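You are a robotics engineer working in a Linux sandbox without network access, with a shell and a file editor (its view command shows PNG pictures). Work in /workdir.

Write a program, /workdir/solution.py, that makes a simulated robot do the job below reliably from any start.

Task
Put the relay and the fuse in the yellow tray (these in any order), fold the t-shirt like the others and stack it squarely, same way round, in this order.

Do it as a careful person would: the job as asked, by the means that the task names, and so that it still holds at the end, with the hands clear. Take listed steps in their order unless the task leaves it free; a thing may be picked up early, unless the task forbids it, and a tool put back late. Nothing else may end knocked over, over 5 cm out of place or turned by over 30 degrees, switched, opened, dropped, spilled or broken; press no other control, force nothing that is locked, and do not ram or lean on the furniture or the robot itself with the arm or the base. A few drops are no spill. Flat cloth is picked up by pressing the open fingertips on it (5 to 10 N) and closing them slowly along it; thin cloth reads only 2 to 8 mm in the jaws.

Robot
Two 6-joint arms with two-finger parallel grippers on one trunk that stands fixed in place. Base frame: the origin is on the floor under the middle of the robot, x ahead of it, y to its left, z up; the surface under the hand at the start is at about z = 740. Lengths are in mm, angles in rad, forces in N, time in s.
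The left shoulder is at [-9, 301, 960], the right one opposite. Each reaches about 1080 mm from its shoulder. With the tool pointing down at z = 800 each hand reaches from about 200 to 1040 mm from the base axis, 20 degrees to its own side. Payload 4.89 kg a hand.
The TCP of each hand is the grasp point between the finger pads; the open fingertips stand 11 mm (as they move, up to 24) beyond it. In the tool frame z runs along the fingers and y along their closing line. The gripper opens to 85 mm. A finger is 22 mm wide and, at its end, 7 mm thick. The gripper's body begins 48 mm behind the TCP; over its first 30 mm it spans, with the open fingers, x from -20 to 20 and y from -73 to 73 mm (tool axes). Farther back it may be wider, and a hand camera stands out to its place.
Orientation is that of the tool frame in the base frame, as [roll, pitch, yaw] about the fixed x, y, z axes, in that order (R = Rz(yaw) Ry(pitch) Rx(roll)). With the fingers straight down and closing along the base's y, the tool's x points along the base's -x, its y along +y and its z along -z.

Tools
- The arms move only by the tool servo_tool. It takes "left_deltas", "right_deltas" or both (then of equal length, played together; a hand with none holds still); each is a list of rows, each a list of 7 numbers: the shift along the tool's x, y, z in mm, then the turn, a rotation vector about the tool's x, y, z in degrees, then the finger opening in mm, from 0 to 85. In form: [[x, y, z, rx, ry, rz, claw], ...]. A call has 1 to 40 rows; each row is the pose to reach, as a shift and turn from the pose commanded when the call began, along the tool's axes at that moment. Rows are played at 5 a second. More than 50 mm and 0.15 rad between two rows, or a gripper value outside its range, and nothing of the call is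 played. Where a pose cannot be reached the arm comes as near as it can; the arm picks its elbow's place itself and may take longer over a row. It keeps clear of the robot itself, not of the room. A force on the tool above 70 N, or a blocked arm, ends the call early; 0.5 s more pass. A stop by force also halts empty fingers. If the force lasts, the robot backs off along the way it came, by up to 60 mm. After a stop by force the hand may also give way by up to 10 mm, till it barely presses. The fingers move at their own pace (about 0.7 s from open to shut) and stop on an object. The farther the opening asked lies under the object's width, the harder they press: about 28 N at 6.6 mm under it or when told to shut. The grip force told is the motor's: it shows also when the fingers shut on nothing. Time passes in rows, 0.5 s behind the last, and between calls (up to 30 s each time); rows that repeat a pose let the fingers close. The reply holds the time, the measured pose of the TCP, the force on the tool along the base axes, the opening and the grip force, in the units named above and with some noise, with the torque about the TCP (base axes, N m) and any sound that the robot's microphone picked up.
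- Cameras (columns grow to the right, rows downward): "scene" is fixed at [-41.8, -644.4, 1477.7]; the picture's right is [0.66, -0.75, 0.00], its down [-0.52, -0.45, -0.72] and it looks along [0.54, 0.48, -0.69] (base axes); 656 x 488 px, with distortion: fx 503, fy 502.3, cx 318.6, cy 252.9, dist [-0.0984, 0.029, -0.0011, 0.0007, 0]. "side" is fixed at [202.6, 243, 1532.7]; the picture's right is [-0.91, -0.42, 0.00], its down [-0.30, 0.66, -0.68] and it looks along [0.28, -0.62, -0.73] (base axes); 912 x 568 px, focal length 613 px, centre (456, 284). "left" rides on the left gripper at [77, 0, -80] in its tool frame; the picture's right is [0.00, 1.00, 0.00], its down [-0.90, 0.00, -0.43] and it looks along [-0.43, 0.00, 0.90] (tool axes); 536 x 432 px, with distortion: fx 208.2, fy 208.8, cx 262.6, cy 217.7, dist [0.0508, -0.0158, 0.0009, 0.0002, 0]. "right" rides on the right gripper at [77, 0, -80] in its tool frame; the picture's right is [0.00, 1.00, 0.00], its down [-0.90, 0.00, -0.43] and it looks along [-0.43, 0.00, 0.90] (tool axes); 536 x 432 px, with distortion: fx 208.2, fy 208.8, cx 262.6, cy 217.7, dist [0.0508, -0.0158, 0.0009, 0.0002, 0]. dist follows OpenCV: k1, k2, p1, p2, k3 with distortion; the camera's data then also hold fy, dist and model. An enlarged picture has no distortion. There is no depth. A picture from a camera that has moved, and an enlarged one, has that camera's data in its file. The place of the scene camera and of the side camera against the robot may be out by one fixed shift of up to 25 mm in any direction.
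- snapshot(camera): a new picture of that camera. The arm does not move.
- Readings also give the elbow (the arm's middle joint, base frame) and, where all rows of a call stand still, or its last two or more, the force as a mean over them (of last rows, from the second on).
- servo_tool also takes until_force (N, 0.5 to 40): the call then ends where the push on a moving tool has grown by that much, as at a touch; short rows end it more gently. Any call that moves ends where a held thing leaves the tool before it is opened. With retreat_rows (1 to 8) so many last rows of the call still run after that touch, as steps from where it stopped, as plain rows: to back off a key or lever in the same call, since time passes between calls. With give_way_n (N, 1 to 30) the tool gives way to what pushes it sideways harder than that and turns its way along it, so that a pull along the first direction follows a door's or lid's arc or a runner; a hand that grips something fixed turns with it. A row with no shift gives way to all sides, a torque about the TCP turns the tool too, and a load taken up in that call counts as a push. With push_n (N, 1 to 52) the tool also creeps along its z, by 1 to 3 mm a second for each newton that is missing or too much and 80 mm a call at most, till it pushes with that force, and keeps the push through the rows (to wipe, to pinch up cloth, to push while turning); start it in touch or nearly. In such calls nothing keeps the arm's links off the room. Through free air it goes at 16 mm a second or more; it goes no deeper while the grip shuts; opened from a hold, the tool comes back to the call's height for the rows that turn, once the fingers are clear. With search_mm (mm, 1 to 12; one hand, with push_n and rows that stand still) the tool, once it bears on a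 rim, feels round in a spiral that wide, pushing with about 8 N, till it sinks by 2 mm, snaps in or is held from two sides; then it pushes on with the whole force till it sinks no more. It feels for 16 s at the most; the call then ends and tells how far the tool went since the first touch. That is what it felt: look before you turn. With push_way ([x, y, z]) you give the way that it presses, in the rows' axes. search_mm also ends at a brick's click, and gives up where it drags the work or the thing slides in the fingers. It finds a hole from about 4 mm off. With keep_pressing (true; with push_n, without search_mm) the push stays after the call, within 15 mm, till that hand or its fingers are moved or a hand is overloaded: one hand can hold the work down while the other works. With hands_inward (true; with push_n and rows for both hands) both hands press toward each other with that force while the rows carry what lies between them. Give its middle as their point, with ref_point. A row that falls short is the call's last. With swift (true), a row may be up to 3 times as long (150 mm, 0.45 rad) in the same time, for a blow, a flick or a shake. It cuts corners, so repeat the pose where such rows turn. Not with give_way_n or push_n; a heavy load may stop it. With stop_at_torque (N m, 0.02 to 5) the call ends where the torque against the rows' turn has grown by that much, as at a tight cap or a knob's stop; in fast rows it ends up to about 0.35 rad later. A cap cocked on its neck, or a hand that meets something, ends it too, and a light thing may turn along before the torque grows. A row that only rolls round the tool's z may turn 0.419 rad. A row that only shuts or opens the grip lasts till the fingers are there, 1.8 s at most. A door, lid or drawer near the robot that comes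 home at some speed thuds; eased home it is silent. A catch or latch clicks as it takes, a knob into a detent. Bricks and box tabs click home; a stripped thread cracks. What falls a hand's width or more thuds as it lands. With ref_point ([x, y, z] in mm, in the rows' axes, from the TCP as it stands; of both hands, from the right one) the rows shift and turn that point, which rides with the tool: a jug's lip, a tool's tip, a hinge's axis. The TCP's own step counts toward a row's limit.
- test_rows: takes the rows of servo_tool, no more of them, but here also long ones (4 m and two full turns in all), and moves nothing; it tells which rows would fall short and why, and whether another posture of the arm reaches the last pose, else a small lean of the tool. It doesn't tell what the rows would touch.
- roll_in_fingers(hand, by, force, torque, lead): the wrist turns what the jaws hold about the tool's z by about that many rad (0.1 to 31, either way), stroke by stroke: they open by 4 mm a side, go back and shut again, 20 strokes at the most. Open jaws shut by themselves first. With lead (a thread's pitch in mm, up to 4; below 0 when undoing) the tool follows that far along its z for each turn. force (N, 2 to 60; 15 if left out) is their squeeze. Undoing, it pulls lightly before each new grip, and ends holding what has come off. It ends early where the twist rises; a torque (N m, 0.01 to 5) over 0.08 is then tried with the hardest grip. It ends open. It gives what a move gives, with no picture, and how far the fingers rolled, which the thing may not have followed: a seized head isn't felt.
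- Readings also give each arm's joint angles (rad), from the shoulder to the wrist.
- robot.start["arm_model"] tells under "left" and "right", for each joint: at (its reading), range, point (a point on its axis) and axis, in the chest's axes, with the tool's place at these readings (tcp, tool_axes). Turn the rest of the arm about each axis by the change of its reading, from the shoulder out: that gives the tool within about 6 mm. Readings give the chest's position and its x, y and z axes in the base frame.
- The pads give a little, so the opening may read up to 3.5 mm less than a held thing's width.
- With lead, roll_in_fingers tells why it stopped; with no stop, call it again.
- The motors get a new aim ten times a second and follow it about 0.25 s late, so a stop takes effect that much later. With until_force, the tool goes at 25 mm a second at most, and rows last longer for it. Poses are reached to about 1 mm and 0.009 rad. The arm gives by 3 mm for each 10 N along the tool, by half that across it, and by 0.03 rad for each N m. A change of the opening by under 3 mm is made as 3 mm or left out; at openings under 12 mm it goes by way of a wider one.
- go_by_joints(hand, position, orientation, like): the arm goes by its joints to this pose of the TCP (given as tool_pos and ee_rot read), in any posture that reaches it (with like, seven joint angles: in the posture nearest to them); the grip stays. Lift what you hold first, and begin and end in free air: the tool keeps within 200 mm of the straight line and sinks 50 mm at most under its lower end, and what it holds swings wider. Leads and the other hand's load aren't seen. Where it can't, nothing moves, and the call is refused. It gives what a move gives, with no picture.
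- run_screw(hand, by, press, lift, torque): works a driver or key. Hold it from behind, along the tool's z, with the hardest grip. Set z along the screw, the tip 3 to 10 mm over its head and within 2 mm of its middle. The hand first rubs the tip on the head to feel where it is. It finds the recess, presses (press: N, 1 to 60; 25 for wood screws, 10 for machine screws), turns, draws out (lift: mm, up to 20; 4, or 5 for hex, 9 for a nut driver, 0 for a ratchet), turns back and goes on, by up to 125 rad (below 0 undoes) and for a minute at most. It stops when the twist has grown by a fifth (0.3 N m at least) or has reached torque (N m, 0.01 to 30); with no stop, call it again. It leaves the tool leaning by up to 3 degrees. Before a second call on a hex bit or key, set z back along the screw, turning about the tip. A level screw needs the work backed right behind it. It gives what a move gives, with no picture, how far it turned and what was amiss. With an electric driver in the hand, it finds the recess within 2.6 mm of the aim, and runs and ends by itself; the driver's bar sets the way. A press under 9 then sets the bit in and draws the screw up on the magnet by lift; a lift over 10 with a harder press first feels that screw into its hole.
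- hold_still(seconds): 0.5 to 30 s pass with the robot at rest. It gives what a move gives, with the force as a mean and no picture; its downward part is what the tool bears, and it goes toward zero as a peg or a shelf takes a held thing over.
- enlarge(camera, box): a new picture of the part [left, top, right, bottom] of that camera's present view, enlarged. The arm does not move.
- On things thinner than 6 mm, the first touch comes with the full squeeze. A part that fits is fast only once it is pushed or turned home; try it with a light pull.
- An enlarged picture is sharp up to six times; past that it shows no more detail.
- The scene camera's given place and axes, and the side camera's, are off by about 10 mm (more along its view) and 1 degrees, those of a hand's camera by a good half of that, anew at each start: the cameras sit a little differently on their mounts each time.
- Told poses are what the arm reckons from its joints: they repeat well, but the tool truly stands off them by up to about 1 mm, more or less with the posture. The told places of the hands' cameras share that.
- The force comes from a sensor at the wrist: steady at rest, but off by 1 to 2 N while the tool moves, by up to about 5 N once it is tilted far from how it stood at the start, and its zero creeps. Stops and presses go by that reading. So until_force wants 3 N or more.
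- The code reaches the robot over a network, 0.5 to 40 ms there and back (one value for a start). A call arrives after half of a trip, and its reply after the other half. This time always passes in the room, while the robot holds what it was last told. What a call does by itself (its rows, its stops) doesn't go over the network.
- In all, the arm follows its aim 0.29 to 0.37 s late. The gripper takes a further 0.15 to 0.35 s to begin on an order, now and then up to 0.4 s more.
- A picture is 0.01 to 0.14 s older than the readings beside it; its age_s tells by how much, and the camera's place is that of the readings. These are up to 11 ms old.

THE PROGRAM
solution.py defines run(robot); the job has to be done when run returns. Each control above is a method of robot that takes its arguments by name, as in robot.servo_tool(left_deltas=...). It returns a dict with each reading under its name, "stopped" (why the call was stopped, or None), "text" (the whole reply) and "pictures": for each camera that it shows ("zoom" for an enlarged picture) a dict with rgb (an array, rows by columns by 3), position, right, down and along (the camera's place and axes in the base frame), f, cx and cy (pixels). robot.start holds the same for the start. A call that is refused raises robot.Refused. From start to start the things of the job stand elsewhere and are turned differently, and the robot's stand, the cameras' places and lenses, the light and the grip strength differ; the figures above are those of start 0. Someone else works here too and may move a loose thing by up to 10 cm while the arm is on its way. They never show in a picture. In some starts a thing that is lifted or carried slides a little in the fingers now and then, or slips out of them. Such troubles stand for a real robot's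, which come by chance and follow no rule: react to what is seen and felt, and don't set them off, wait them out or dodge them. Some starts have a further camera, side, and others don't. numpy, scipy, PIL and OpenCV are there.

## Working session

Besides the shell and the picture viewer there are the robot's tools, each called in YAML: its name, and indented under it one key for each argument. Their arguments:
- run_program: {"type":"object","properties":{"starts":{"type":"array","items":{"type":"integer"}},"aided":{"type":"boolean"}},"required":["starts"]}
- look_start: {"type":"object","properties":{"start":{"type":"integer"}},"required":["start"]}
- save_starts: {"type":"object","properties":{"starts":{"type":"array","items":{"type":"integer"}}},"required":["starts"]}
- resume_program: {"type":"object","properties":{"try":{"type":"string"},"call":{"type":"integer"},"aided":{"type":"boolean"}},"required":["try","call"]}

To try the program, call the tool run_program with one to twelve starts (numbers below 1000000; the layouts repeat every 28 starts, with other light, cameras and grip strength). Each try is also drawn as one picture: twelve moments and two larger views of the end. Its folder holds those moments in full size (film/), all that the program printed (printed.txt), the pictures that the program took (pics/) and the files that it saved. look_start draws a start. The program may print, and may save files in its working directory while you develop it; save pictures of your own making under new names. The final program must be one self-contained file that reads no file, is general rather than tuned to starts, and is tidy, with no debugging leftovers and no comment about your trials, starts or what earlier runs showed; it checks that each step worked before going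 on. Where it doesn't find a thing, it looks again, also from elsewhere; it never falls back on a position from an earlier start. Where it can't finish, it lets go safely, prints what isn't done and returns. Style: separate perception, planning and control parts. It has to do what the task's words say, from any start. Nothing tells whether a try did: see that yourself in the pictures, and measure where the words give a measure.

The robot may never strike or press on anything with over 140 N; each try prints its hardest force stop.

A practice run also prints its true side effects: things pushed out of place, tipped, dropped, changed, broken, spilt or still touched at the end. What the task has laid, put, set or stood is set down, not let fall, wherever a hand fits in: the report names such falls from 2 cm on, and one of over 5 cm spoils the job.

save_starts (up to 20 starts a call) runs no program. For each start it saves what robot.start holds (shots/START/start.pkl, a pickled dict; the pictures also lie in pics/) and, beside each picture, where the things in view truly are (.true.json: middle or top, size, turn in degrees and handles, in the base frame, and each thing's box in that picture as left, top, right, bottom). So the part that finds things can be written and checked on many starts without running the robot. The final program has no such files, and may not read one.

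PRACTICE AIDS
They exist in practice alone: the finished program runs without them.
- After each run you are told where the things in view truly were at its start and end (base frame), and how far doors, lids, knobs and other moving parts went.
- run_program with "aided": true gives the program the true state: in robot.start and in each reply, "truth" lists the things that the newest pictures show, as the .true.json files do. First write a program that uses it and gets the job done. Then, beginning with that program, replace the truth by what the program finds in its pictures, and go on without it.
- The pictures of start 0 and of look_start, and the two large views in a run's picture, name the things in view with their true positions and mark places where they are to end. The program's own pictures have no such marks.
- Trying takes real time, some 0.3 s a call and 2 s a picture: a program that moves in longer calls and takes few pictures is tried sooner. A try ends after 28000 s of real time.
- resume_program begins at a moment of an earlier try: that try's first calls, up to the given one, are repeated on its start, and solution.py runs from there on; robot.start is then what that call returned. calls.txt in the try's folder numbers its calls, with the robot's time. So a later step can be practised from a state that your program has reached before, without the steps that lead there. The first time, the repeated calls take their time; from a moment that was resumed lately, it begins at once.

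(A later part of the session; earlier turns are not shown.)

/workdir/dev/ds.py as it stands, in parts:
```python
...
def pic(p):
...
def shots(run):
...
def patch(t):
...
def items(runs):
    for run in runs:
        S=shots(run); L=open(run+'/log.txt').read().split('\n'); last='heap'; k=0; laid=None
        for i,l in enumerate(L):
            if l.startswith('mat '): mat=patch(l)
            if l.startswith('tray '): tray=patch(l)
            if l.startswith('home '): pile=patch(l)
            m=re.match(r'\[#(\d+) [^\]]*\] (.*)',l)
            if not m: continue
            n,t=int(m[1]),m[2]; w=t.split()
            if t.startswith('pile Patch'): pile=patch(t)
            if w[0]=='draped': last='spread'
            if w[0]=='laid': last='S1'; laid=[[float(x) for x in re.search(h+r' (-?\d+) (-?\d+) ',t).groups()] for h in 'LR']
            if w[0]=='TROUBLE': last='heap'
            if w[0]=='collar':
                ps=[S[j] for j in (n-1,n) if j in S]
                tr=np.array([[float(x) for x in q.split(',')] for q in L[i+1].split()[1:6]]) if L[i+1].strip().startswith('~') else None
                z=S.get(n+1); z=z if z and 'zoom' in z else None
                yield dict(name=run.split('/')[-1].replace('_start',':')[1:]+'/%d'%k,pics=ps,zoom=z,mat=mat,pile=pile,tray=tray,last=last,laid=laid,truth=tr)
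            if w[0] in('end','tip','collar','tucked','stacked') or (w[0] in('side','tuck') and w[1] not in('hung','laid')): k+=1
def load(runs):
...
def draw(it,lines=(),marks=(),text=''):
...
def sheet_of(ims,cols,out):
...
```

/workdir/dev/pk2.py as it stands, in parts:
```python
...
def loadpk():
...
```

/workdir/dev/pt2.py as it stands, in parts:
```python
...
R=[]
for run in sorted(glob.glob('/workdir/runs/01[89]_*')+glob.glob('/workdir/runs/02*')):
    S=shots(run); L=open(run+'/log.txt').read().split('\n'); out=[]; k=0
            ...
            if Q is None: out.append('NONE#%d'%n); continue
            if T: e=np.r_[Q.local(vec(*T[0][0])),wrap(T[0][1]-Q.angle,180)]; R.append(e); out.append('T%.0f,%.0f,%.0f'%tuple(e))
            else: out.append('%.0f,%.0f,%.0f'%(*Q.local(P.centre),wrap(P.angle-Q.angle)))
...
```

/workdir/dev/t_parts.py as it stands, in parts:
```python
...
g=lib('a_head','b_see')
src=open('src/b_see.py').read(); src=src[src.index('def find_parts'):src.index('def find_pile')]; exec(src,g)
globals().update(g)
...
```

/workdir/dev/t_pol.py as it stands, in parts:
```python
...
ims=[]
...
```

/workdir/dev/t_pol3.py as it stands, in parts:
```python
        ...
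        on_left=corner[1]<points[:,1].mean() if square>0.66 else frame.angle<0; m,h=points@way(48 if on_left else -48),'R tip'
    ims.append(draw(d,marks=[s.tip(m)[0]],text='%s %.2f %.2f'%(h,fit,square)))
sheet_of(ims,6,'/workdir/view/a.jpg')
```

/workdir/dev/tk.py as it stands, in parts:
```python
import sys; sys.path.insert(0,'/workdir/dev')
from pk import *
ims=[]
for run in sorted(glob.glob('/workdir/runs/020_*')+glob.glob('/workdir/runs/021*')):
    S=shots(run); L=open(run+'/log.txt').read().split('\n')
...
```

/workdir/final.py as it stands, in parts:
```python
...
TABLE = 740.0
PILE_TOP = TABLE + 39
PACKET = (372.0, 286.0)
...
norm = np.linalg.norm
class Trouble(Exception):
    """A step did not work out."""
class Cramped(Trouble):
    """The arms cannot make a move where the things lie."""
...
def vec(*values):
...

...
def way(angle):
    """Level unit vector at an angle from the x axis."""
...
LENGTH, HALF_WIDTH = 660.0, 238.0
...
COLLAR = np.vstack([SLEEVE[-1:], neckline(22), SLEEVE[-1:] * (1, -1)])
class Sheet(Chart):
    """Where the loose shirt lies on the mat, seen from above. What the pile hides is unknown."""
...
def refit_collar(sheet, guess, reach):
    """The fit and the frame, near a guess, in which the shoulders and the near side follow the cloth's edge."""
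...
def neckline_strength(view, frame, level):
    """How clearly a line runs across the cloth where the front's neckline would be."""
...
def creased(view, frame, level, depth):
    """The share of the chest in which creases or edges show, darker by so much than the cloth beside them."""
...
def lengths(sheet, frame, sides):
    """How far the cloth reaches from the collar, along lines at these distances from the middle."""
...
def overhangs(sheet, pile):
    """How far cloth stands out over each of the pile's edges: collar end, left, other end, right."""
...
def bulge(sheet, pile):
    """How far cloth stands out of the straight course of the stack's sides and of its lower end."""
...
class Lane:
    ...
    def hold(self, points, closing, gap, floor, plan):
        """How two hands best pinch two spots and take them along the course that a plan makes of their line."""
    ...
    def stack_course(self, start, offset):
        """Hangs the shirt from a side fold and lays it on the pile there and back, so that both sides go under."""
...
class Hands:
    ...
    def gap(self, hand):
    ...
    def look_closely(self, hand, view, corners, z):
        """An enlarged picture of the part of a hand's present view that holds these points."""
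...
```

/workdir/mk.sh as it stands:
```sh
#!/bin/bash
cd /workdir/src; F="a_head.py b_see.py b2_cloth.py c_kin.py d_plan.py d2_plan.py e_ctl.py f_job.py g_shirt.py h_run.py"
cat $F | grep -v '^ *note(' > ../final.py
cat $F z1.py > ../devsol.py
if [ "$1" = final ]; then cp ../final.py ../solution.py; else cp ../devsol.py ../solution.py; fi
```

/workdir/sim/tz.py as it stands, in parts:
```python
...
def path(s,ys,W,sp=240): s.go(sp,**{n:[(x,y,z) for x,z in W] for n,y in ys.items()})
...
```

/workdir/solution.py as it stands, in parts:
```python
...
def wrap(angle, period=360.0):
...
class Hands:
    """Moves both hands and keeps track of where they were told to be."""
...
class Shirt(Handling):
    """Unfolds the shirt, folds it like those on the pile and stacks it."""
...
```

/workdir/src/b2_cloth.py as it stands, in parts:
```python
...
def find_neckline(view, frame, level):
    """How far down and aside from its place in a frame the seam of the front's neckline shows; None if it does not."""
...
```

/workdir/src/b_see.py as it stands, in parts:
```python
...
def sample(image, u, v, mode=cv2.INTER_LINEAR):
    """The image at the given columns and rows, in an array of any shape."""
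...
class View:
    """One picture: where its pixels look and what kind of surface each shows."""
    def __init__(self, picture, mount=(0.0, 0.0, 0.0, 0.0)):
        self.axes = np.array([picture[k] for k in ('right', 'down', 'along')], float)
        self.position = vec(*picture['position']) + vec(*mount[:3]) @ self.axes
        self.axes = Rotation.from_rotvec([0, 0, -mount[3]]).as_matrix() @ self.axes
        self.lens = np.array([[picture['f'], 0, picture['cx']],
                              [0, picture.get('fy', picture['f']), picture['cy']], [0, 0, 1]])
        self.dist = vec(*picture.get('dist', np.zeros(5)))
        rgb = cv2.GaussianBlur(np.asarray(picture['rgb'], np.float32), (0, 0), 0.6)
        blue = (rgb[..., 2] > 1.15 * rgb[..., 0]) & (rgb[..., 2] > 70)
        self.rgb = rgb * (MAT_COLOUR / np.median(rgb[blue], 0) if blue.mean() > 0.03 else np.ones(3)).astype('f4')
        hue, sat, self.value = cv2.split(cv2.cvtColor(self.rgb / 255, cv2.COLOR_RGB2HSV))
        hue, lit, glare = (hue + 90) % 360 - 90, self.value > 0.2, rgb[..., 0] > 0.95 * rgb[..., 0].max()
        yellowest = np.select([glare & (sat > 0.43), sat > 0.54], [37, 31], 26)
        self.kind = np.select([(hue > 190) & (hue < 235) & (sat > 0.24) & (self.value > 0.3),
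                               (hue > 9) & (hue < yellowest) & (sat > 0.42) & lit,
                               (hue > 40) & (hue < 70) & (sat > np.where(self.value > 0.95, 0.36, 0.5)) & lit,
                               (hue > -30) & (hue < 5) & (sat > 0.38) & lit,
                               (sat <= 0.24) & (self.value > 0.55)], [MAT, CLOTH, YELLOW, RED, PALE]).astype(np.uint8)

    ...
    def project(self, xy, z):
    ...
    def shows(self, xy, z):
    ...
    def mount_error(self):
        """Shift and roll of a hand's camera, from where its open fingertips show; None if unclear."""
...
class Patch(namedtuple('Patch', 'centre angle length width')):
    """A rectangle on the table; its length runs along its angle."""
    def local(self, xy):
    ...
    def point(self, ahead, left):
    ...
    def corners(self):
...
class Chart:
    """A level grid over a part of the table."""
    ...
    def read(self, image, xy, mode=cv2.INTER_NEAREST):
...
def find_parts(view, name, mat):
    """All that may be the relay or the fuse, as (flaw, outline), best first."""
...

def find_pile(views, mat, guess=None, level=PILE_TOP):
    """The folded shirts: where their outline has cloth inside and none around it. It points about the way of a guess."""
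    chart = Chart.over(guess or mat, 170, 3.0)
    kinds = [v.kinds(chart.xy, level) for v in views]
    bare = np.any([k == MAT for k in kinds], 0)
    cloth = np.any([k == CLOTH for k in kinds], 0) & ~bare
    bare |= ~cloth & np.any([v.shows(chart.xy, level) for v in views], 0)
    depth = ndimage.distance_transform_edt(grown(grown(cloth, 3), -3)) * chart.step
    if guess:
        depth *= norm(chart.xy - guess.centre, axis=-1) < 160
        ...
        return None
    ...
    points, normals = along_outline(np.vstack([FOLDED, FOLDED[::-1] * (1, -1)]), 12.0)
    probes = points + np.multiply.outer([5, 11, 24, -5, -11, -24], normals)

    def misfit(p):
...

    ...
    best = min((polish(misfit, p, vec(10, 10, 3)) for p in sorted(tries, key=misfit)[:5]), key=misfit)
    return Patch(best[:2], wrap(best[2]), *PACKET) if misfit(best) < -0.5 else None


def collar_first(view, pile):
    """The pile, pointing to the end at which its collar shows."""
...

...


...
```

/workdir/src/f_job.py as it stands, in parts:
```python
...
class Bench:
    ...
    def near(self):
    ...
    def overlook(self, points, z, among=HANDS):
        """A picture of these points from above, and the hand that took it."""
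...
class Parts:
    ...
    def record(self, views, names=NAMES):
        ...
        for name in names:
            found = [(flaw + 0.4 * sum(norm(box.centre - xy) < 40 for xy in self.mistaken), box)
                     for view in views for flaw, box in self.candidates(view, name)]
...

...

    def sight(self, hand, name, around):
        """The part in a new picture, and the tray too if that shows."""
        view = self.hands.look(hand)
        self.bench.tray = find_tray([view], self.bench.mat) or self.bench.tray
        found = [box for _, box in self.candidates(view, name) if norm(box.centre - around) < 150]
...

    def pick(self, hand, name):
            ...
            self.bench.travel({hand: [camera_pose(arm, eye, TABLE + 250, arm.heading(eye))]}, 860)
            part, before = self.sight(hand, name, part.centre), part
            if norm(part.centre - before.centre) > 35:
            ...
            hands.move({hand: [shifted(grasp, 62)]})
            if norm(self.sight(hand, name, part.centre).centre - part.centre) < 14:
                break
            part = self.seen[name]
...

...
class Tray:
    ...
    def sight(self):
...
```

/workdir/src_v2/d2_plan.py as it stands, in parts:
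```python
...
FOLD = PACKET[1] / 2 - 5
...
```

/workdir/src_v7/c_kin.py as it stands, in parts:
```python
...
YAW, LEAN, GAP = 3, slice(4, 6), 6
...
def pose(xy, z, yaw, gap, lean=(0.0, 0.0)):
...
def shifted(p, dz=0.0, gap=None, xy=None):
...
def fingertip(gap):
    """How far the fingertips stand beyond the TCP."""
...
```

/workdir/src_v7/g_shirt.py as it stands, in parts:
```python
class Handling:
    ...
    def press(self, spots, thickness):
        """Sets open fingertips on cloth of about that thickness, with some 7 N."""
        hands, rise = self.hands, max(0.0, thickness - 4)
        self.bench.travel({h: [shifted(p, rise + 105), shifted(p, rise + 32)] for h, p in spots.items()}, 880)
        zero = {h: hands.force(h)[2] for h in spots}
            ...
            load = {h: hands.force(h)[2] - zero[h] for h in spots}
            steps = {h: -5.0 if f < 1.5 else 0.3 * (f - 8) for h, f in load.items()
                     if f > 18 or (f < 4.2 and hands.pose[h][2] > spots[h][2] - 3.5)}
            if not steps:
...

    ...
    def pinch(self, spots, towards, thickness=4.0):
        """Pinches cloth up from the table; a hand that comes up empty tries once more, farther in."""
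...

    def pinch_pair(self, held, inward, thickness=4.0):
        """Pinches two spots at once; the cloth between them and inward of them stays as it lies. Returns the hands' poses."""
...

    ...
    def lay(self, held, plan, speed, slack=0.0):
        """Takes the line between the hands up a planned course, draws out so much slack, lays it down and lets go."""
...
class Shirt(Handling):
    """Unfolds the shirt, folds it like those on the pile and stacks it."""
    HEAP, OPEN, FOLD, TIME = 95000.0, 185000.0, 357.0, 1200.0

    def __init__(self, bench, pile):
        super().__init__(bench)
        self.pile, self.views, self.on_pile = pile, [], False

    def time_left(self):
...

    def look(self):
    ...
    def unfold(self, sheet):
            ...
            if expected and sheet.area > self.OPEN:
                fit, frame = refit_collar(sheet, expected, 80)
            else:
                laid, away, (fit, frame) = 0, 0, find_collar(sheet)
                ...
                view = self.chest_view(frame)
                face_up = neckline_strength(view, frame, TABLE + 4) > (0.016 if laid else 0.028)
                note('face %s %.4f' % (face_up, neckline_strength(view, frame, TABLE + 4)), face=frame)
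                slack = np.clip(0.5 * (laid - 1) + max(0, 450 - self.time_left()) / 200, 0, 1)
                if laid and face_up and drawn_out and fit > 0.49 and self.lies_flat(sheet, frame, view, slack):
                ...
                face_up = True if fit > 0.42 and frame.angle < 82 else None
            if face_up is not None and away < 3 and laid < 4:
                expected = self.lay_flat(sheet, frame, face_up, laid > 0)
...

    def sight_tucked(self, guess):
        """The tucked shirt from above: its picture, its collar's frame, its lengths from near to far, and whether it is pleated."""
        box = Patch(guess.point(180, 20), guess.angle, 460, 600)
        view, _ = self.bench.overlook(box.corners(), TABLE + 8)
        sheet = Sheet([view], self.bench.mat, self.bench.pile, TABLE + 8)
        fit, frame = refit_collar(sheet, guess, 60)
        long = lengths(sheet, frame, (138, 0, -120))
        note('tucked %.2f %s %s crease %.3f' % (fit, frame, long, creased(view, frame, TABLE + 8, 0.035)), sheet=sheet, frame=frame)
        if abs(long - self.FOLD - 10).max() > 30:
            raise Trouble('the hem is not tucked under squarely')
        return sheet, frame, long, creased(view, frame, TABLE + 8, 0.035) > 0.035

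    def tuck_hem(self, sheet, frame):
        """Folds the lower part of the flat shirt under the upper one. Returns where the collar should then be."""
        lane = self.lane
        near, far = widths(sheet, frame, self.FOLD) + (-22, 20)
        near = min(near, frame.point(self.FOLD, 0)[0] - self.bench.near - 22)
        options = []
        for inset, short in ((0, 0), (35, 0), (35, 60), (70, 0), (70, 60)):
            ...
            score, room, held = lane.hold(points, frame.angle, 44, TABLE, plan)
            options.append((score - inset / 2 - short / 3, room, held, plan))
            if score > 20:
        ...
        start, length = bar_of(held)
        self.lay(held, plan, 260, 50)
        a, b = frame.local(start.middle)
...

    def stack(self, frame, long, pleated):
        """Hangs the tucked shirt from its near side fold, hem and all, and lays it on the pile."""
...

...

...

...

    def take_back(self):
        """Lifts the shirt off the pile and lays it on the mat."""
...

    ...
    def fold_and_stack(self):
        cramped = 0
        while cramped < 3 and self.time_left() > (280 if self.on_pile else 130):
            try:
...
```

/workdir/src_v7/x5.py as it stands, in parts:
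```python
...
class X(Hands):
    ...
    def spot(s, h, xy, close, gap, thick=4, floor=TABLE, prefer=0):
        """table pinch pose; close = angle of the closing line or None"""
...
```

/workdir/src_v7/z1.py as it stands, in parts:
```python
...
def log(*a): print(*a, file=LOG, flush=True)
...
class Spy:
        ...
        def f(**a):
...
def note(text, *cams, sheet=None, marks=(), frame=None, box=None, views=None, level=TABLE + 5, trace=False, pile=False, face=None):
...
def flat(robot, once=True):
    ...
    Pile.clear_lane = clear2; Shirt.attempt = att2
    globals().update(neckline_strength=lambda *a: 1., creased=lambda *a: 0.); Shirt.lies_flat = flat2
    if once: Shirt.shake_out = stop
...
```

View /workdir/view/a.jpg

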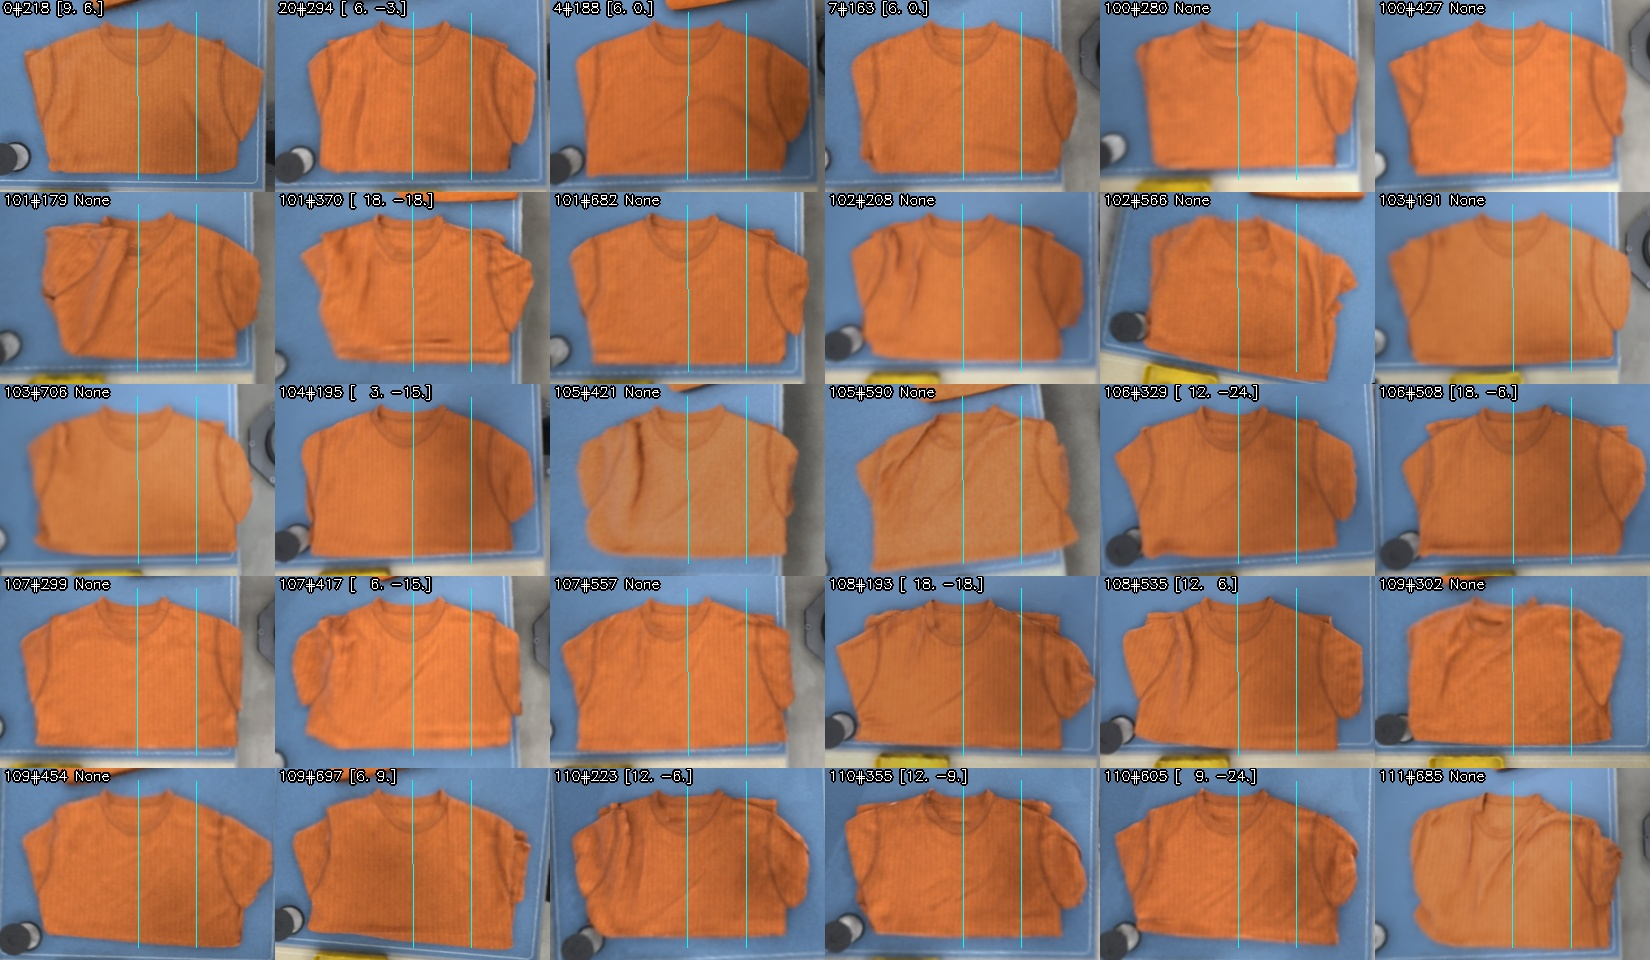

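```bash
cd /workdir && python3 - <<'EOF'
def sub(path, *pairs):
    s=open(path).read()
    for a,b in pairs:
        assert s.count(a)==1,(path,a,s.count(a))
        s=s.replace(a,b)
    open(path,'w').write(s)
def between(path,a,b):
    s=open(path).read(); return s[s.index(a):s.index(b)]
G='src/g_shirt.py'
sub(G,
('''with some 7 N."""
        hands, rise = self.hands, max(0.0, thickness - 4)
''','''with 7 to 10 N."""
        hands, rise, force = self.hands, max(0.0, thickness - 4), min(9.5, 4.6 + 0.6 * thickness)
'''),
('''0.3 * (f - 8) for h, f in load.items()
                     if f > 18 or (f < 4.2 and''','''0.3 * (f - force - 1) for h, f in load.items()
                     if f > force + 7 or (f < force - 2.8 and'''),
('''    def pinch_pair(self''','''    def undo_pinch(self, hand, spot):
        """Opens the fingers along the cloth as they were shut, so that it lies flat again, and lifts them."""
        now = self.hands.pose[hand]
        opened = shifted(spot, now[2] - spot[2] + fingertip(spot[GAP]) - fingertip(0) + 1.5)
        self.hands.run({hand: list(np.linspace(now, opened, 6)[1:]) + [shifted(opened, dz) for dz in (0.3, 0.6, 12, 30)]})

    def pinch_pair(self'''),
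('HEAP, OPEN, FOLD, TIME = 95000.0, 185000.0, 357.0, 1200.0','HEAP, OPEN, FOLD, TIME = 95000.0, 185000.0, 358.0, 560.0'),
('self.pile, self.views, self.on_pile = pile, [], False','self.pile, self.views, self.on_pile, self.stackings = pile, [], False, 0'),
('''                fit, frame = refit_collar(sheet, expected, 80)
''','''                near, far = refit_collar(sheet, expected, 80), refit_collar(sheet, expected, 190)
                fit, frame = far if near[0] < min(0.52, far[0] - 0.03) else near
'''),
('''                face_up = neckline_strength(view, frame, TABLE + 4) > (0.016 if laid else 0.028)
                note('face %s %.4f' % (face_up, neckline_strength(view, frame, TABLE + 4)), face=frame)
''','''                shift = find_neckline(view, frame, TABLE + 4)
                face_up = shift is not None
                frame = frame._replace(centre=frame.point(0, shift[1])) if face_up and laid else frame
                note('face %s 0 %s' % (face_up, shift), face=frame)
'''),
("if face_up is not None and away < 3 and laid < 4:","if face_up is not None and away < 3 and (face_up or laid - away < 2):"),
(between(G,'    def sight_tucked','    def tuck_hem'),'''    def sight_tucked(self, guess):
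        """The tucked shirt from above: its picture, its collar's frame, square to the fold, and its length."""
        level, sides = TABLE + 8, (138, 0, -120)
        view, hand = self.bench.overlook(Patch(guess.point(180, 20), guess.angle, 460, 600).corners(), level)
        sheet = Sheet([view], self.bench.mat, self.bench.pile, level)
        frame = refit_collar(sheet, guess, 60)[1]
        long = lengths(sheet, frame, sides)
        frame = frame._replace(angle=frame.angle - np.degrees((long[0] - long[2]) / (sides[0] - sides[2])))
        close = self.hands.look_closely(hand, view, Patch(frame.point(110, 0), frame.angle, 300, 340).corners(), level)
        shift = find_neckline(close, frame, level)
        frame = frame if shift is None else frame._replace(centre=frame.point(0, shift[1]))
        note('tucked 0 %s %s crease %.3f was %s neck %s' % (frame, lengths(sheet, frame, sides), creased(view, frame, level, 0.035), long, shift), sheet=sheet, frame=frame)
        long = lengths(sheet, frame, sides)
        if abs(long - self.FOLD - 10).max() > 30:
            raise Trouble('the hem is not tucked under squarely')
        return sheet, frame, np.mean(long)

'''),
('self.lay(held, plan, 260, 50)','self.lay(held, plan, 260, 12)'),
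('options.append((score - inset / 2 - short / 3,','options.append((score - 0.7 * inset - short / 3,'),
(between(G,'    def stack(self','    def take_back'),'''    def pinch_hem(self, hand, spot, frame):
        """Pinches anew, a little aside and more widely, till the jaws read as thick as the shoulder and the hem below it."""
        last = spot
        for step in (6, -6, 0):
            if self.hands.gap(hand) > 4.9:
                return
            self.undo_pinch(hand, last)
            last = shifted(spot, fingertip(56) - fingertip(spot[GAP]), 56, spot[:2] + step * way(frame.angle))
            self.pinch({hand: last}, {hand: -way(frame.angle + 90)}, 8)

    def stack(self, frame, long):
        """Hangs the tucked shirt from its near side fold, hem and all, and lays it on the pile."""
        lane, hem = self.lane, 2 * long - LENGTH

        def plan(start, _):
            return lane.stack_course(start, long / 2 + 14 - frame.local(start.middle)[0])

        for span in (205, 225, 245):
            points = [frame.point(min(max(hem + 44, 104), long - 23 - span), 140), frame.point(long - 23, 140)]
            _, room, spots = lane.hold(points, frame.angle + 90, 44, TABLE, plan)
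            note('stack %.0f %s' % (room, spots))
            if room > 0:
                break
        if room < -12:
            raise Cramped('the arms have no room to lay the shirt on the pile')
        self.pinch_pair(spots, -way(frame.angle + 90), 8)
        self.pinch_hem(*next(iter(spots.items())), frame)
        self.on_pile, self.pile.level, self.stackings = True, PILE_TOP + 10, self.stackings + 1
        self.lay({h: self.hands.pose[h].copy() for h in spots}, plan, 240)

    def inspect(self):
        """Checks that nothing sticks out of the stack, and that the shirt lies smooth with its collar in the middle on top."""
        pile, level = self.bench.pile, PILE_TOP + 14
        view, hand = self.bench.overlook(pile._replace(length=450, width=370).corners(), level, ['right'])
        close = self.hands.look_closely(hand, view, pile._replace(length=470, width=390).corners(), level)
        sheet = Sheet([view], self.bench.mat._replace(length=1100, width=1500), None, level - 4)
        frame = Patch(pile.point(PACKET[0] / 2, 0), pile.angle + 180, 0, 0)
        shift, slack = find_neckline(close, frame, level), min(1, (self.stackings - 1) / 2 + (self.time_left() < 450))
        note('stacked %s bulge %.0f neck %s crease %.3f' % (overhangs(sheet, pile), bulge(sheet, pile), shift, creased(close, frame, level, 0.11)), 'scene', 'side', sheet=sheet, box=pile, level=PILE_TOP + 10, pile=True)
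        if overhangs(sheet, pile).max() > 20 + 4 * slack or bulge(sheet, pile) > 14 + slack:
            raise Trouble('cloth sticks out of the stack')
        if shift is None or (abs(shift) > vec(25, 31) + slack * vec(3, 9)).any():
            raise Trouble('the collar is not in its place on top')
        if creased(close, frame, level, 0.11) > 0.009 + 0.011 * slack:
            raise Trouble('the shirt does not lie smooth')

'''),
('(280 if self.on_pile else 130)','(360 if self.on_pile else 130)'),
)
sub('src/b_see.py',
('''def find_pile(''','''def occupied(view, xy):
    """Whether a small part covers a spot of the mat; this tells in the hand's shadow too."""
    rgb = sample(view.rgb, *view.project(Chart(xy - 6, xy + 7, 3.0).xy, TABLE + 22))
    return (rgb[..., 2] < 1.3 * rgb[..., 0]).mean() > 0.8


def find_pile('''))
sub('src/f_job.py',
('flaw + 0.4 * sum(','flaw + 0.25 * sum('),
('''    def sight(self, hand, name, around):
        """The part in a new picture, and the tray too if that shows."""
        view = self.hands.look(hand)
''','''    def sight(self, view, name, around):
        """The part in a picture, and the tray too if that shows."""
'''),
('part, before = self.sight(hand, name, part.centre), part','part, before = self.sight(hands.look(hand), name, part.centre), part'),
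('''            if norm(self.sight(hand, name, part.centre).centre - part.centre) < 14:
''','''            view = hands.look(hand)
            if occupied(view, part.centre) or norm(self.sight(view, name, part.centre).centre - part.centre) < 14:
'''))
sub('src/z1.py',("neckline_strength=lambda *a: 1.","find_neckline=lambda *a: np.zeros(2)"))
EOF
./mk.sh && python3 -c "import ast;ast.parse(open('final.py').read())" && grep -n "def shifted" -A10 src/c_kin.py && grep -n "def fingertip" -A4 src/c_kin.py
cat > dev/oc.py <<'EOF'
import sys; sys.path.insert(0,'/workdir/dev')
from ds import *
for run in sorted(glob.glob('/workdir/runs/021*')):
    S=shots(run); L=open(run+'/log.txt').read().split('\n'); mat=patch([l for l in L if l.startswith('mat ')][0]); o=[]; ks=[k for k in S if k<45]
    for j,k in zip(ks,ks[1:]):
        p=pic(S[k])
        if 'dist' in p and 860<p['position'][2]<925 and 960<pic(S[j])['position'][2]<1000:
            e=View(pic(S[j])).mount_error(); e=np.zeros(4) if e is None else e; a,b=View(pic(S[j]),e),View(p,e)
            c=[f[1].centre for n in('relay','fuse') for f in find_parts(a,n,mat)[:1]]; c=min(c,key=lambda x:norm(x-a.position[:2]))
            o.append('%d:%d/%d%d%d%d'%(k,occupied(b,c),*[occupied(b,c+d) for d in ((22,0),(-22,0),(0,22),(0,-22))]))
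    print(run[-3:],*o)
D=load(sorted(glob.glob('/workdir/runs/021*'))); ims=[]
for d in D:
    if d['last']!='S1' or d['sheet'].area<185000: continue
    (lx,ly),(rx,ry)=d['laid']; away=rx>d['mat'].centre[0]
    ex=Patch(vec(rx,ry)+((-170,-90) if away else (150,-70)),90.,0,0); a,b=refit_collar(d['sheet'],ex,80),refit_collar(d['sheet'],ex,190)
    if a[0]<min(.52,b[0]-.03): ims.append(draw(d,[(f.points(COLLAR),c) for (_,f),c in((a,(255,255,255)),(b,(0,255,0)))],text='%.2f %.2f'%(a[0],b[0])))
print(len(ims)); sheet_of(ims,5,'/workdir/view/a.jpg')
EOF
(python3 sim/run.py solution.py 2,8 Lg=24 film=3 init=flat > /tmp/sim.out 2>&1 &) ; python3 dev/oc.py; sleep 45; tail -5 /tmp/sim.out
```

```text
15:def shifted(p, dz=0.0, gap=None, xy=None):
16-    q = p.copy()
17-    q[2] += dz
18-    if gap is not None:
19-        q[GAP] = gap
20-    if xy is not None:
21-        q[:2] = xy
22-    return q
23-
24-
25-def lean_rotation(lean):
34:def fingertip(gap):
35-    """How far the fingertips stand beyond the TCP."""
36-    return 24.0 - 13.0 * (gap / 85.0) ** 2
37-
38-
100 10:1/0000 24:1/0000
101 10:1/0000 24:1/1000
102 10:1/0000 24:1/0000
103 10:1/0000 24:1/0000
104 10:1/1110 24:1/0000
105 10:1/0000 24:1/0000
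106 10:1/0000 24:1/0000
107 10:1/0000 24:1/0000
108 10:1/0000 24:1/0000
109 10:1/0000 26:1/0000
110 10:1/0000 24:1/0000
111 10:1/0000 24:1/0000 30:1/0000
8
2: {ok: False, home: [0.0, 0.0, 0.0], edges: [114.0, -173.0, 518.0, -437.0], top: 110, fill: 0.15, front: True, neck: [-2.0, 526.0], tray: [True, True], tray_off: [0.0, 0.0, 0.0], t: 9, awake: 9, clear: 284} real 9 [] 
8: {ok: False, home: [0.0, 0.0, 0.0], edges: [91.0, -69.0, 494.0, -423.0], top: 114, fill: 0.2, front: True, neck: [201.0, 444.0], tray: [True, True], tray_off: [0.0, 0.0, 0.0], t: 9, awake: 9, clear: 263} real 6 [] 
```

View /workdir/view/a.jpg

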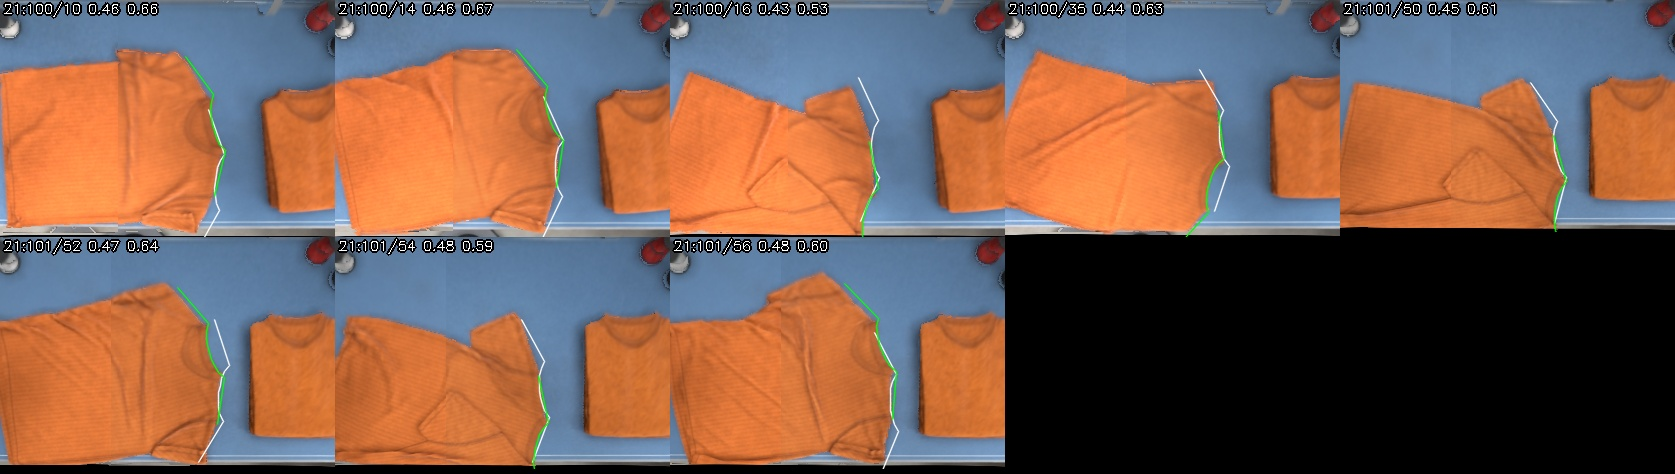

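```bash
cd /workdir && cat dev/sl.sh; dev/sl.sh 2 | cut -c1-220 | head -30; head -20 /tmp/sim.out | cut -c1-200
```

```text
#!/bin/bash
for s in "$@"; do echo == $s; grep "^\[\|WHY\|stop\|Error" /tmp/s/$s/log.txt | grep -v "push\|\] pile\|down |\|DONE [pdk]\|\] tray\|berth" | sed 's/Patch(centre=//; s/, length.*width=[0-9.]*)//; s/ real=[0-9]*//; s/\(angle=[-0-9]*\)[.0-9]*/\1/; s/F[-0-9,]* //g; s/  */ /g' | cut -c1-${W:-190}; done
== 2
[#12 t=6.7] NOT DONE the whole job: the tray or the pile is not to be seen |
[#14 t=9.5] END |
2: {ok: False, home: [0.0, 0.0, 0.0], edges: [114.0, -173.0, 518.0, -437.0], top: 110, fill: 0.15, front: True, neck: [-2.0, 526.0], tray: [True, True], tray_off: [0.0, 0.0, 0.0], t: 9, awake: 9, clea
8: {ok: False, home: [0.0, 0.0, 0.0], edges: [91.0, -69.0, 494.0, -423.0], top: 114, fill: 0.2, front: True, neck: [201.0, 444.0], tray: [True, True], tray_off: [0.0, 0.0, 0.0], t: 9, awake: 9, clear:
```

```bash
cd /workdir && sed -i 's/\[5, 11, 24, -5, -11, -24\]/[6, 14, 30, -6, -14, -30]/; s/if misfit(best) < -0.5 else None/if misfit(best) < -0.4 else None/' src/b_see.py && ./mk.sh && (python3 sim/run.py solution.py 2,8 Lg=24 film=3 init=flat > /tmp/sim.out 2>&1 &) ; cd /workdir; cat > dev/pt3.py <<'EOF'
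import sys; sys.path.insert(0,'/workdir/dev')
from pk2 import loadpk
from ds import *
src=open('/workdir/src/b_see.py').read(); src=src[src.index('def find_pile'):src.index('def collar_first')].replace("    return Patch(best","    LAST.append(misfit(best))\n    return Patch(best"); LAST=[]; exec(src)
def mv(p):
    p=pic(p); e=View(p).mount_error(); return View(p,np.zeros(4) if e is None else e)
o=[]
for run in sorted(glob.glob('/workdir/runs/01[289]_*')+glob.glob('/workdir/runs/02*')+glob.glob('/workdir/runs/011_*')):
    try:
        S=shots(run); L=open(run+'/log.txt').read().split('\n'); mat=patch([l for l in L if l.startswith('mat ')][0]); P=patch([l for l in L if l.startswith('home ') or l.startswith('pile ')][-1]); vs=[mv(S[5]),mv(S[6])]
    except Exception as e: continue
    Q=find_pile(vs,mat); o.append('%s:%.2f/%s'%(run.split('start')[1],LAST[-1],Q and '%.0f,%.0f'%(norm(Q.centre-P.centre),wrap(Q.angle-P.angle))))
print(*o)
o=[]
for d in loadpk():
    Q=find_pile([d['view']],d['mat'],d['pile'],PILE_TOP+10); o.append('%.2f/%s'%(LAST[-1],Q and '%.0f,%.0f'%(norm(Q.centre-d['pile'].centre),wrap(Q.angle-d['pile'].angle))))
print(*o)
EOF
python3 dev/pt3.py; python3 dev/pt2.py | tail -1; sleep 30; cat /tmp/sim.out | cut -c1-250; dev/sl.sh 2 8 | cut -c1-200
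```

```text
0:-0.83/10,0 1:-0.84/9,1 10:-0.85/9,1 11:-0.83/13,0 2:-0.83/11,-0 3:-0.81/12,0 4:-0.81/10,1 5:-0.81/7,0 6:-0.81/24,1 7:-0.83/11,0 8:-0.82/9,0 9:-0.81/10,0 12:-0.84/11,1 13:-0.80/6,1 14:-0.82/11,1 15:-0.82/13,0 16:-0.83/6,1 17:-0.85/7,0 18:-0.80/9,1 19:-0.83/10,0 20:-0.82/8,0 21:-0.82/9,1 22:-0.82/9,0 23:-0.83/10,-0 14:-0.82/14,1 16:-0.83/10,-0 18:-0.80/16,0 19:-0.83/13,0 22:-0.82/12,0 26:-0.81/8,1 12:-0.84/15,1 15:-0.82/18,0 2:-0.84/14,-0 27:-0.82/13,-0 5:-0.81/15,-0 6:-0.82/7,0 0:-0.83/13,0 20:-0.82/11,-0 21:-0.82/12,0 4:-0.81/16,1 7:-0.84/16,0 9:-0.81/10,0 100:-0.84/13,0 101:-0.82/14,0 102:-0.84/18,-1 103:-0.84/13,1 104:-0.81/15,-0 105:-0.83/17,0 106:-0.83/6,-0 107:-0.83/13,0 108:-0.82/10,-0 109:-0.81/7,-0 110:-0.83/7,-0 111:-0.78/16,1
-0.76/13,-0 -0.68/5,1 -0.64/6,-1 -0.65/16,1 -0.65/10,1 -0.59/8,-1 -0.68/6,0 -0.65/20,-3 -0.64/28,0 -0.77/9,-2 -0.76/5,-2 -0.70/5,-0 -0.76/4,-0 -0.72/9,1 -0.76/6,-0 -0.65/4,1 -0.78/8,0 -0.77/5,-0 -0.74/7,-0 -0.72/4,1 -0.79/2,1 -0.81/3,-1 -0.61/8,1 -0.72/6,-1 -0.68/7,0 -0.79/7,1 -0.75/7,0 -0.68/4,0 -0.74/6,0 -0.69/2,1 -0.84/3,0 -0.83/1,-0 -0.76/8,1 -0.68/7,-0 -0.77/5,2 -0.77/7,1 -0.83/15,1 -0.81/4,-1 -0.78/8,-0
[2.50517409 1.14681021 0.02409344] [3.39331432 3.62311991 0.58817502]
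== 2
[#6 t=3.7] DONE the whole job |
[#19 t=19.0] DONE setting the tray aside |
[#28 t=25.4] collar 0.82 309276 ([ 718.8, -418.4]), angle=(89.67819524536225) |
[#29 t=25.4] face True 0 [0. 0.] |
[#29 t=25.4] side 562 |
[#29 t=25.4] slope 68 room 50 |
[#32 t=31.5] shut | L 912 222 767 -90 -0 -0 g8.0 R 887 -339 767 90 0 0 g8.0
 stop 34 force
[#34 t=37.8] hung2 0.0 562 591 | L 338 240 1341 -91 -0 0 g8.0 R 302 -350 1341 89 -0 0 g8.0
[#35 t=41.2] laid | L 913 240 776 -91 0 0 g8.0 R 877 -350 776 89 0 0 g8.0
[#39 t=45.0] collar 0.66 269010 ([ 683.2, -413.5]), angle=(86.873169467183) |
[#40 t=45.0] face True 0 [0. 0.] |
[#40 t=45.0] flat? 0.0 [655.5 658.5 658.5] [200. 209.] [-227. -230.] crease 0.000 |
[#40 t=45.0] tuck 24 {'short': 0} {'right': ([525. , -46.4, 762.5, -3.1, 0. , -0. , 44. ]), 'left': ([903.2, -67. , 765.1, -3.1, 22. , -1.2, 44. ])} |
[#45 t=53.6] shut | L 902 -89 768 -3 22 -1 g8.0 R 524 -68 765 -3 0 -0 g8.0
[#47 t=56.5] hung2 0.0 388 400 | L 901 -110 1102 0 44 -20 g8.0 R 517 -117 1110 0 0 0 g8.0
[#48 t=59.7] laid | L 913 249 778 0 10 -20 g8.0 R 520 246 779 0 -5 -11 g8.0
[#52 t=68.4] tucked 0 ([690. , -92.2]), angle=(87.96983170494282) [366. 363. 366.] crease 0.000 was [369. 366. 364.5] neck [0. 0.] |
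[#62 t=95.9] strain 0 |
[#65 t=99.4] tucked 0 ([689.5, -92.1]), angle=(88.52622059125939) [366. 363. 363.] crease 0.000 was [366. 363. 364.5] neck [0. 0.] |
[#65 t=99.4] stack 54 {'right': ([552.4, 23.5, 762.5, -91.5, -0. , -0. , 44. ]), 'left': ([558.3, 252.4, 762.5, -91.5, -0. , -0. , 44. ])} |
[#69 t=106.8] shut | L 580 252 766 -91 -0 -0 g16.0 R 574 23 766 -91 -0 -0 g16.0
[#71 t=111.0] hung2 None 229 229 | L 556 -223 1344 -73 26 -24 g16.0 R 635 -451 1349 -73 0 0 g16.0
[#72 t=115.1] laid | L 517 -248 826 -73 29 9 g16.0 R 585 -467 826 -73 29 9 g16.0
[#76 t=119.2] stacked [ 29.4 10.2 -13.8 17.8] bulge 3 neck [0. 0.] crease 0.000 |
[#76 t=119.2] TROUBLE cloth sticks out of the stack |
[#77 t=121.8] NOT DONE folding and stacking the shirt: it does not come to lie neatly |
== 8
[#6 t=3.6] DONE the whole job |
[#11 t=6.6] DONE setting the tray aside |
[#22 t=21.1] strain 680 |
[#26 t=24.8] collar 0.40 120825 ([ 673.6, -197.7]), angle=(-97.07990301677088) |
[#26 t=24.8] anew 0.40 -97 corner 0.76 [ 817.3 -571.8] |
[#26 t=24.8] tip right |
 stop 28 force
[#28 t=28.5] TROUBLE a move was cut short: force | R 795 -242 802 56 0 -0 g50.0
[#29 t=31.0] NOT DONE folding and stacking the shirt: it does not come to lie neatly | R 795 -242 802 56 0 -0 g50.0
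[#35 t=36.0] DONE folding and stacking the shirt |
[#37 t=38.5] END |
```

```bash
cd /workdir && head -22 /tmp/s/8/log.txt | cut -c1-230; grep -n "def flat" -A3 src/z1.py | head -3; cat >> src/z1.py <<'EOF'
def hem(robot):
    ph = Shirt.pinch_hem; gap = Hands.gap
    def ph2(s, *a):
        Hands.gap = lambda s, h: min(4., gap(s, h)); ph(s, *a); Hands.gap = gap
    Shirt.pinch_hem = ph2; flat(robot)
EOF
./mk.sh; timeout 200 python3 sim/run.py solution.py 5,4 Lg=24 film=3 init=hem | cut -c1-250; dev/sl.sh 5 4 | cut -c1-150 | grep -A12 "stack \|==" | grep -v "^--" | tail -42
```

```text
mat Patch(centre=array([745.,   0.]), angle=0.0, length=np.float64(710.0), width=np.float64(1200.0)) 
tray Patch(centre=array([549.3, 427.9]), angle=-1.6470718383789062, length=171.34893798828125, width=133.9269256591797) 
pile Patch(centre=array([772.6,  79.5]), angle=np.float64(101.41199689853846), length=372.0, width=286.0)
[#6 t=3.6 real=2] DONE the whole job |
[#6 t=3.6 real=2] DONE putting the relay and the fuse in the tray |
[#11 t=6.6 real=4] berth Patch(centre=([550., 670.]), angle=0.0, length=173.33993530273438, width=132.7305908203125) |
[#11 t=6.6 real=4] DONE setting the tray aside |
home Patch(centre=array([765.1,  74.2]), angle=np.float64(102.22611507903673), length=372.0, width=286.0)
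[#18 t=11.8 real=9] push [24  3] -> Patch(centre=([778.9,  31.7]), angle=(112.85508413449402), length=372.0, width=286.0) |
[#22 t=21.1 real=13] pile Patch(centre=([773.4,  75.4]), angle=(91.5428802894055), length=372.0, width=286.0) |
[#22 t=21.1 real=14] strain 680 |
[#26 t=24.8 real=16] collar 0.40 120825 Patch(centre=([ 673.6, -197.7]), angle=(-97.07990301677088), length=0, width=0) |
[#26 t=24.8 real=16] anew 0.40 -97 corner 0.76 [ 817.3 -571.8] |
[#26 t=24.8 real=16] tip right |
   stop 28 force
[#28 t=28.5 real=18] TROUBLE a move was cut short: force | R 795 -242 802 56 0 -0 F-0,-0,1 g50.0
~~~~^^^^^^^
  File "/tmp/prog13807.py", line 1918, in unfold
    self.shake_anew(sheet)
    ~~~~~~~~~~~~~~~^^^^^^^
  File "/tmp/prog13807.py", line 1851, in shake_anew
    hand = self.take_tip(sheet, points @ way(48 if square > 0.66 else -22 * np.sign(frame.angle)))
78:def flat(robot, once=True):
79-    for t in WORLD.things.values(): t['p'][:2] = WORLD.tray[:2]
80-    Parts.stow_all = Parts.confirm = lambda s: None; clear = Pile.clear_lane; flat0 = Shirt.lies_flat; n = [0]; att = Shirt.attempt; k = [0]
5: {ok: False, home: [0.0, 0.0, 0.0], edges: [-353.0, 372.0, 9888.0, -9863.0], top: -387186, fill: 0.0, front: True, neck: [-194.0, 9956.0], tray: [True, True], tray_off: [-0.0, -0.0, 0.0], t: 168, awake: 168, clear: 206} real 141 [(136.6, cloth on t
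4: {ok: False, home: [0.0, 0.0, 0.0], edges: [128.0, 112.0, 623.0, -601.0], top: 37, fill: 0.0, front: True, neck: [-60.0, 482.0], tray: [True, True], tray_off: [1.0, -0.0, -0.0], t: 167, awake: 145, clear: 203} real 111 [(132.1, cloth on tray)] 
== 5
[#6 t=3.6] DONE the whole job |
[#19 t=20.4] DONE setting the tray aside |
[#78 t=136.6] strain 347 |
[#82 t=139.7] collar 0.38 96057 ([ 373.3, -380. ]), angle=(-73.42662745543919) |
[#82 t=139.7] anew 0.38 -73 corner 0.67 [ 701.5 -699.6] |
[#82 t=139.7] tip right |
 stop 84 force
[#84 t=143.3] TROUBLE a move was cut short: force | R 618 -388 802 53 0 -0 g50.0
[#85 t=145.8] NOT DONE folding and stacking the shirt: it does not come to lie neatly | R 618 -388 802 53 0 -0 g50.0
[#91 t=150.1] DONE folding and stacking the shirt |
[#103 t=168.0] END |
== 4
[#6 t=3.6] DONE the whole job |
[#19 t=19.2] DONE setting the tray aside |
[#80 t=132.1] strain 337 |
[#84 t=135.2] collar 0.44 120861 ([623. , 80.4]), angle=(-91.82550934290124) |
[#84 t=135.2] anew 0.44 -92 corner 0.48 [742.5 64.8] |
[#84 t=135.2] tip right |
[#88 t=141.8] shut | R 836 -33 765 6 0 0 g8.0
[#88 t=141.8] TROUBLE stop | R 836 -33 765 6 0 0 g8.0
 File "/tmp/prog13867.py", line 2159, in stop
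 def stop(s, *a): Shirt.TIME = 0; raise Trouble('stop')
<run_path>.Trouble: stop
[#90 t=146.0] NOT DONE folding and stacking the shirt: it does not come to lie neatly | R 836 -33 766 6 0 0 g50.0
```

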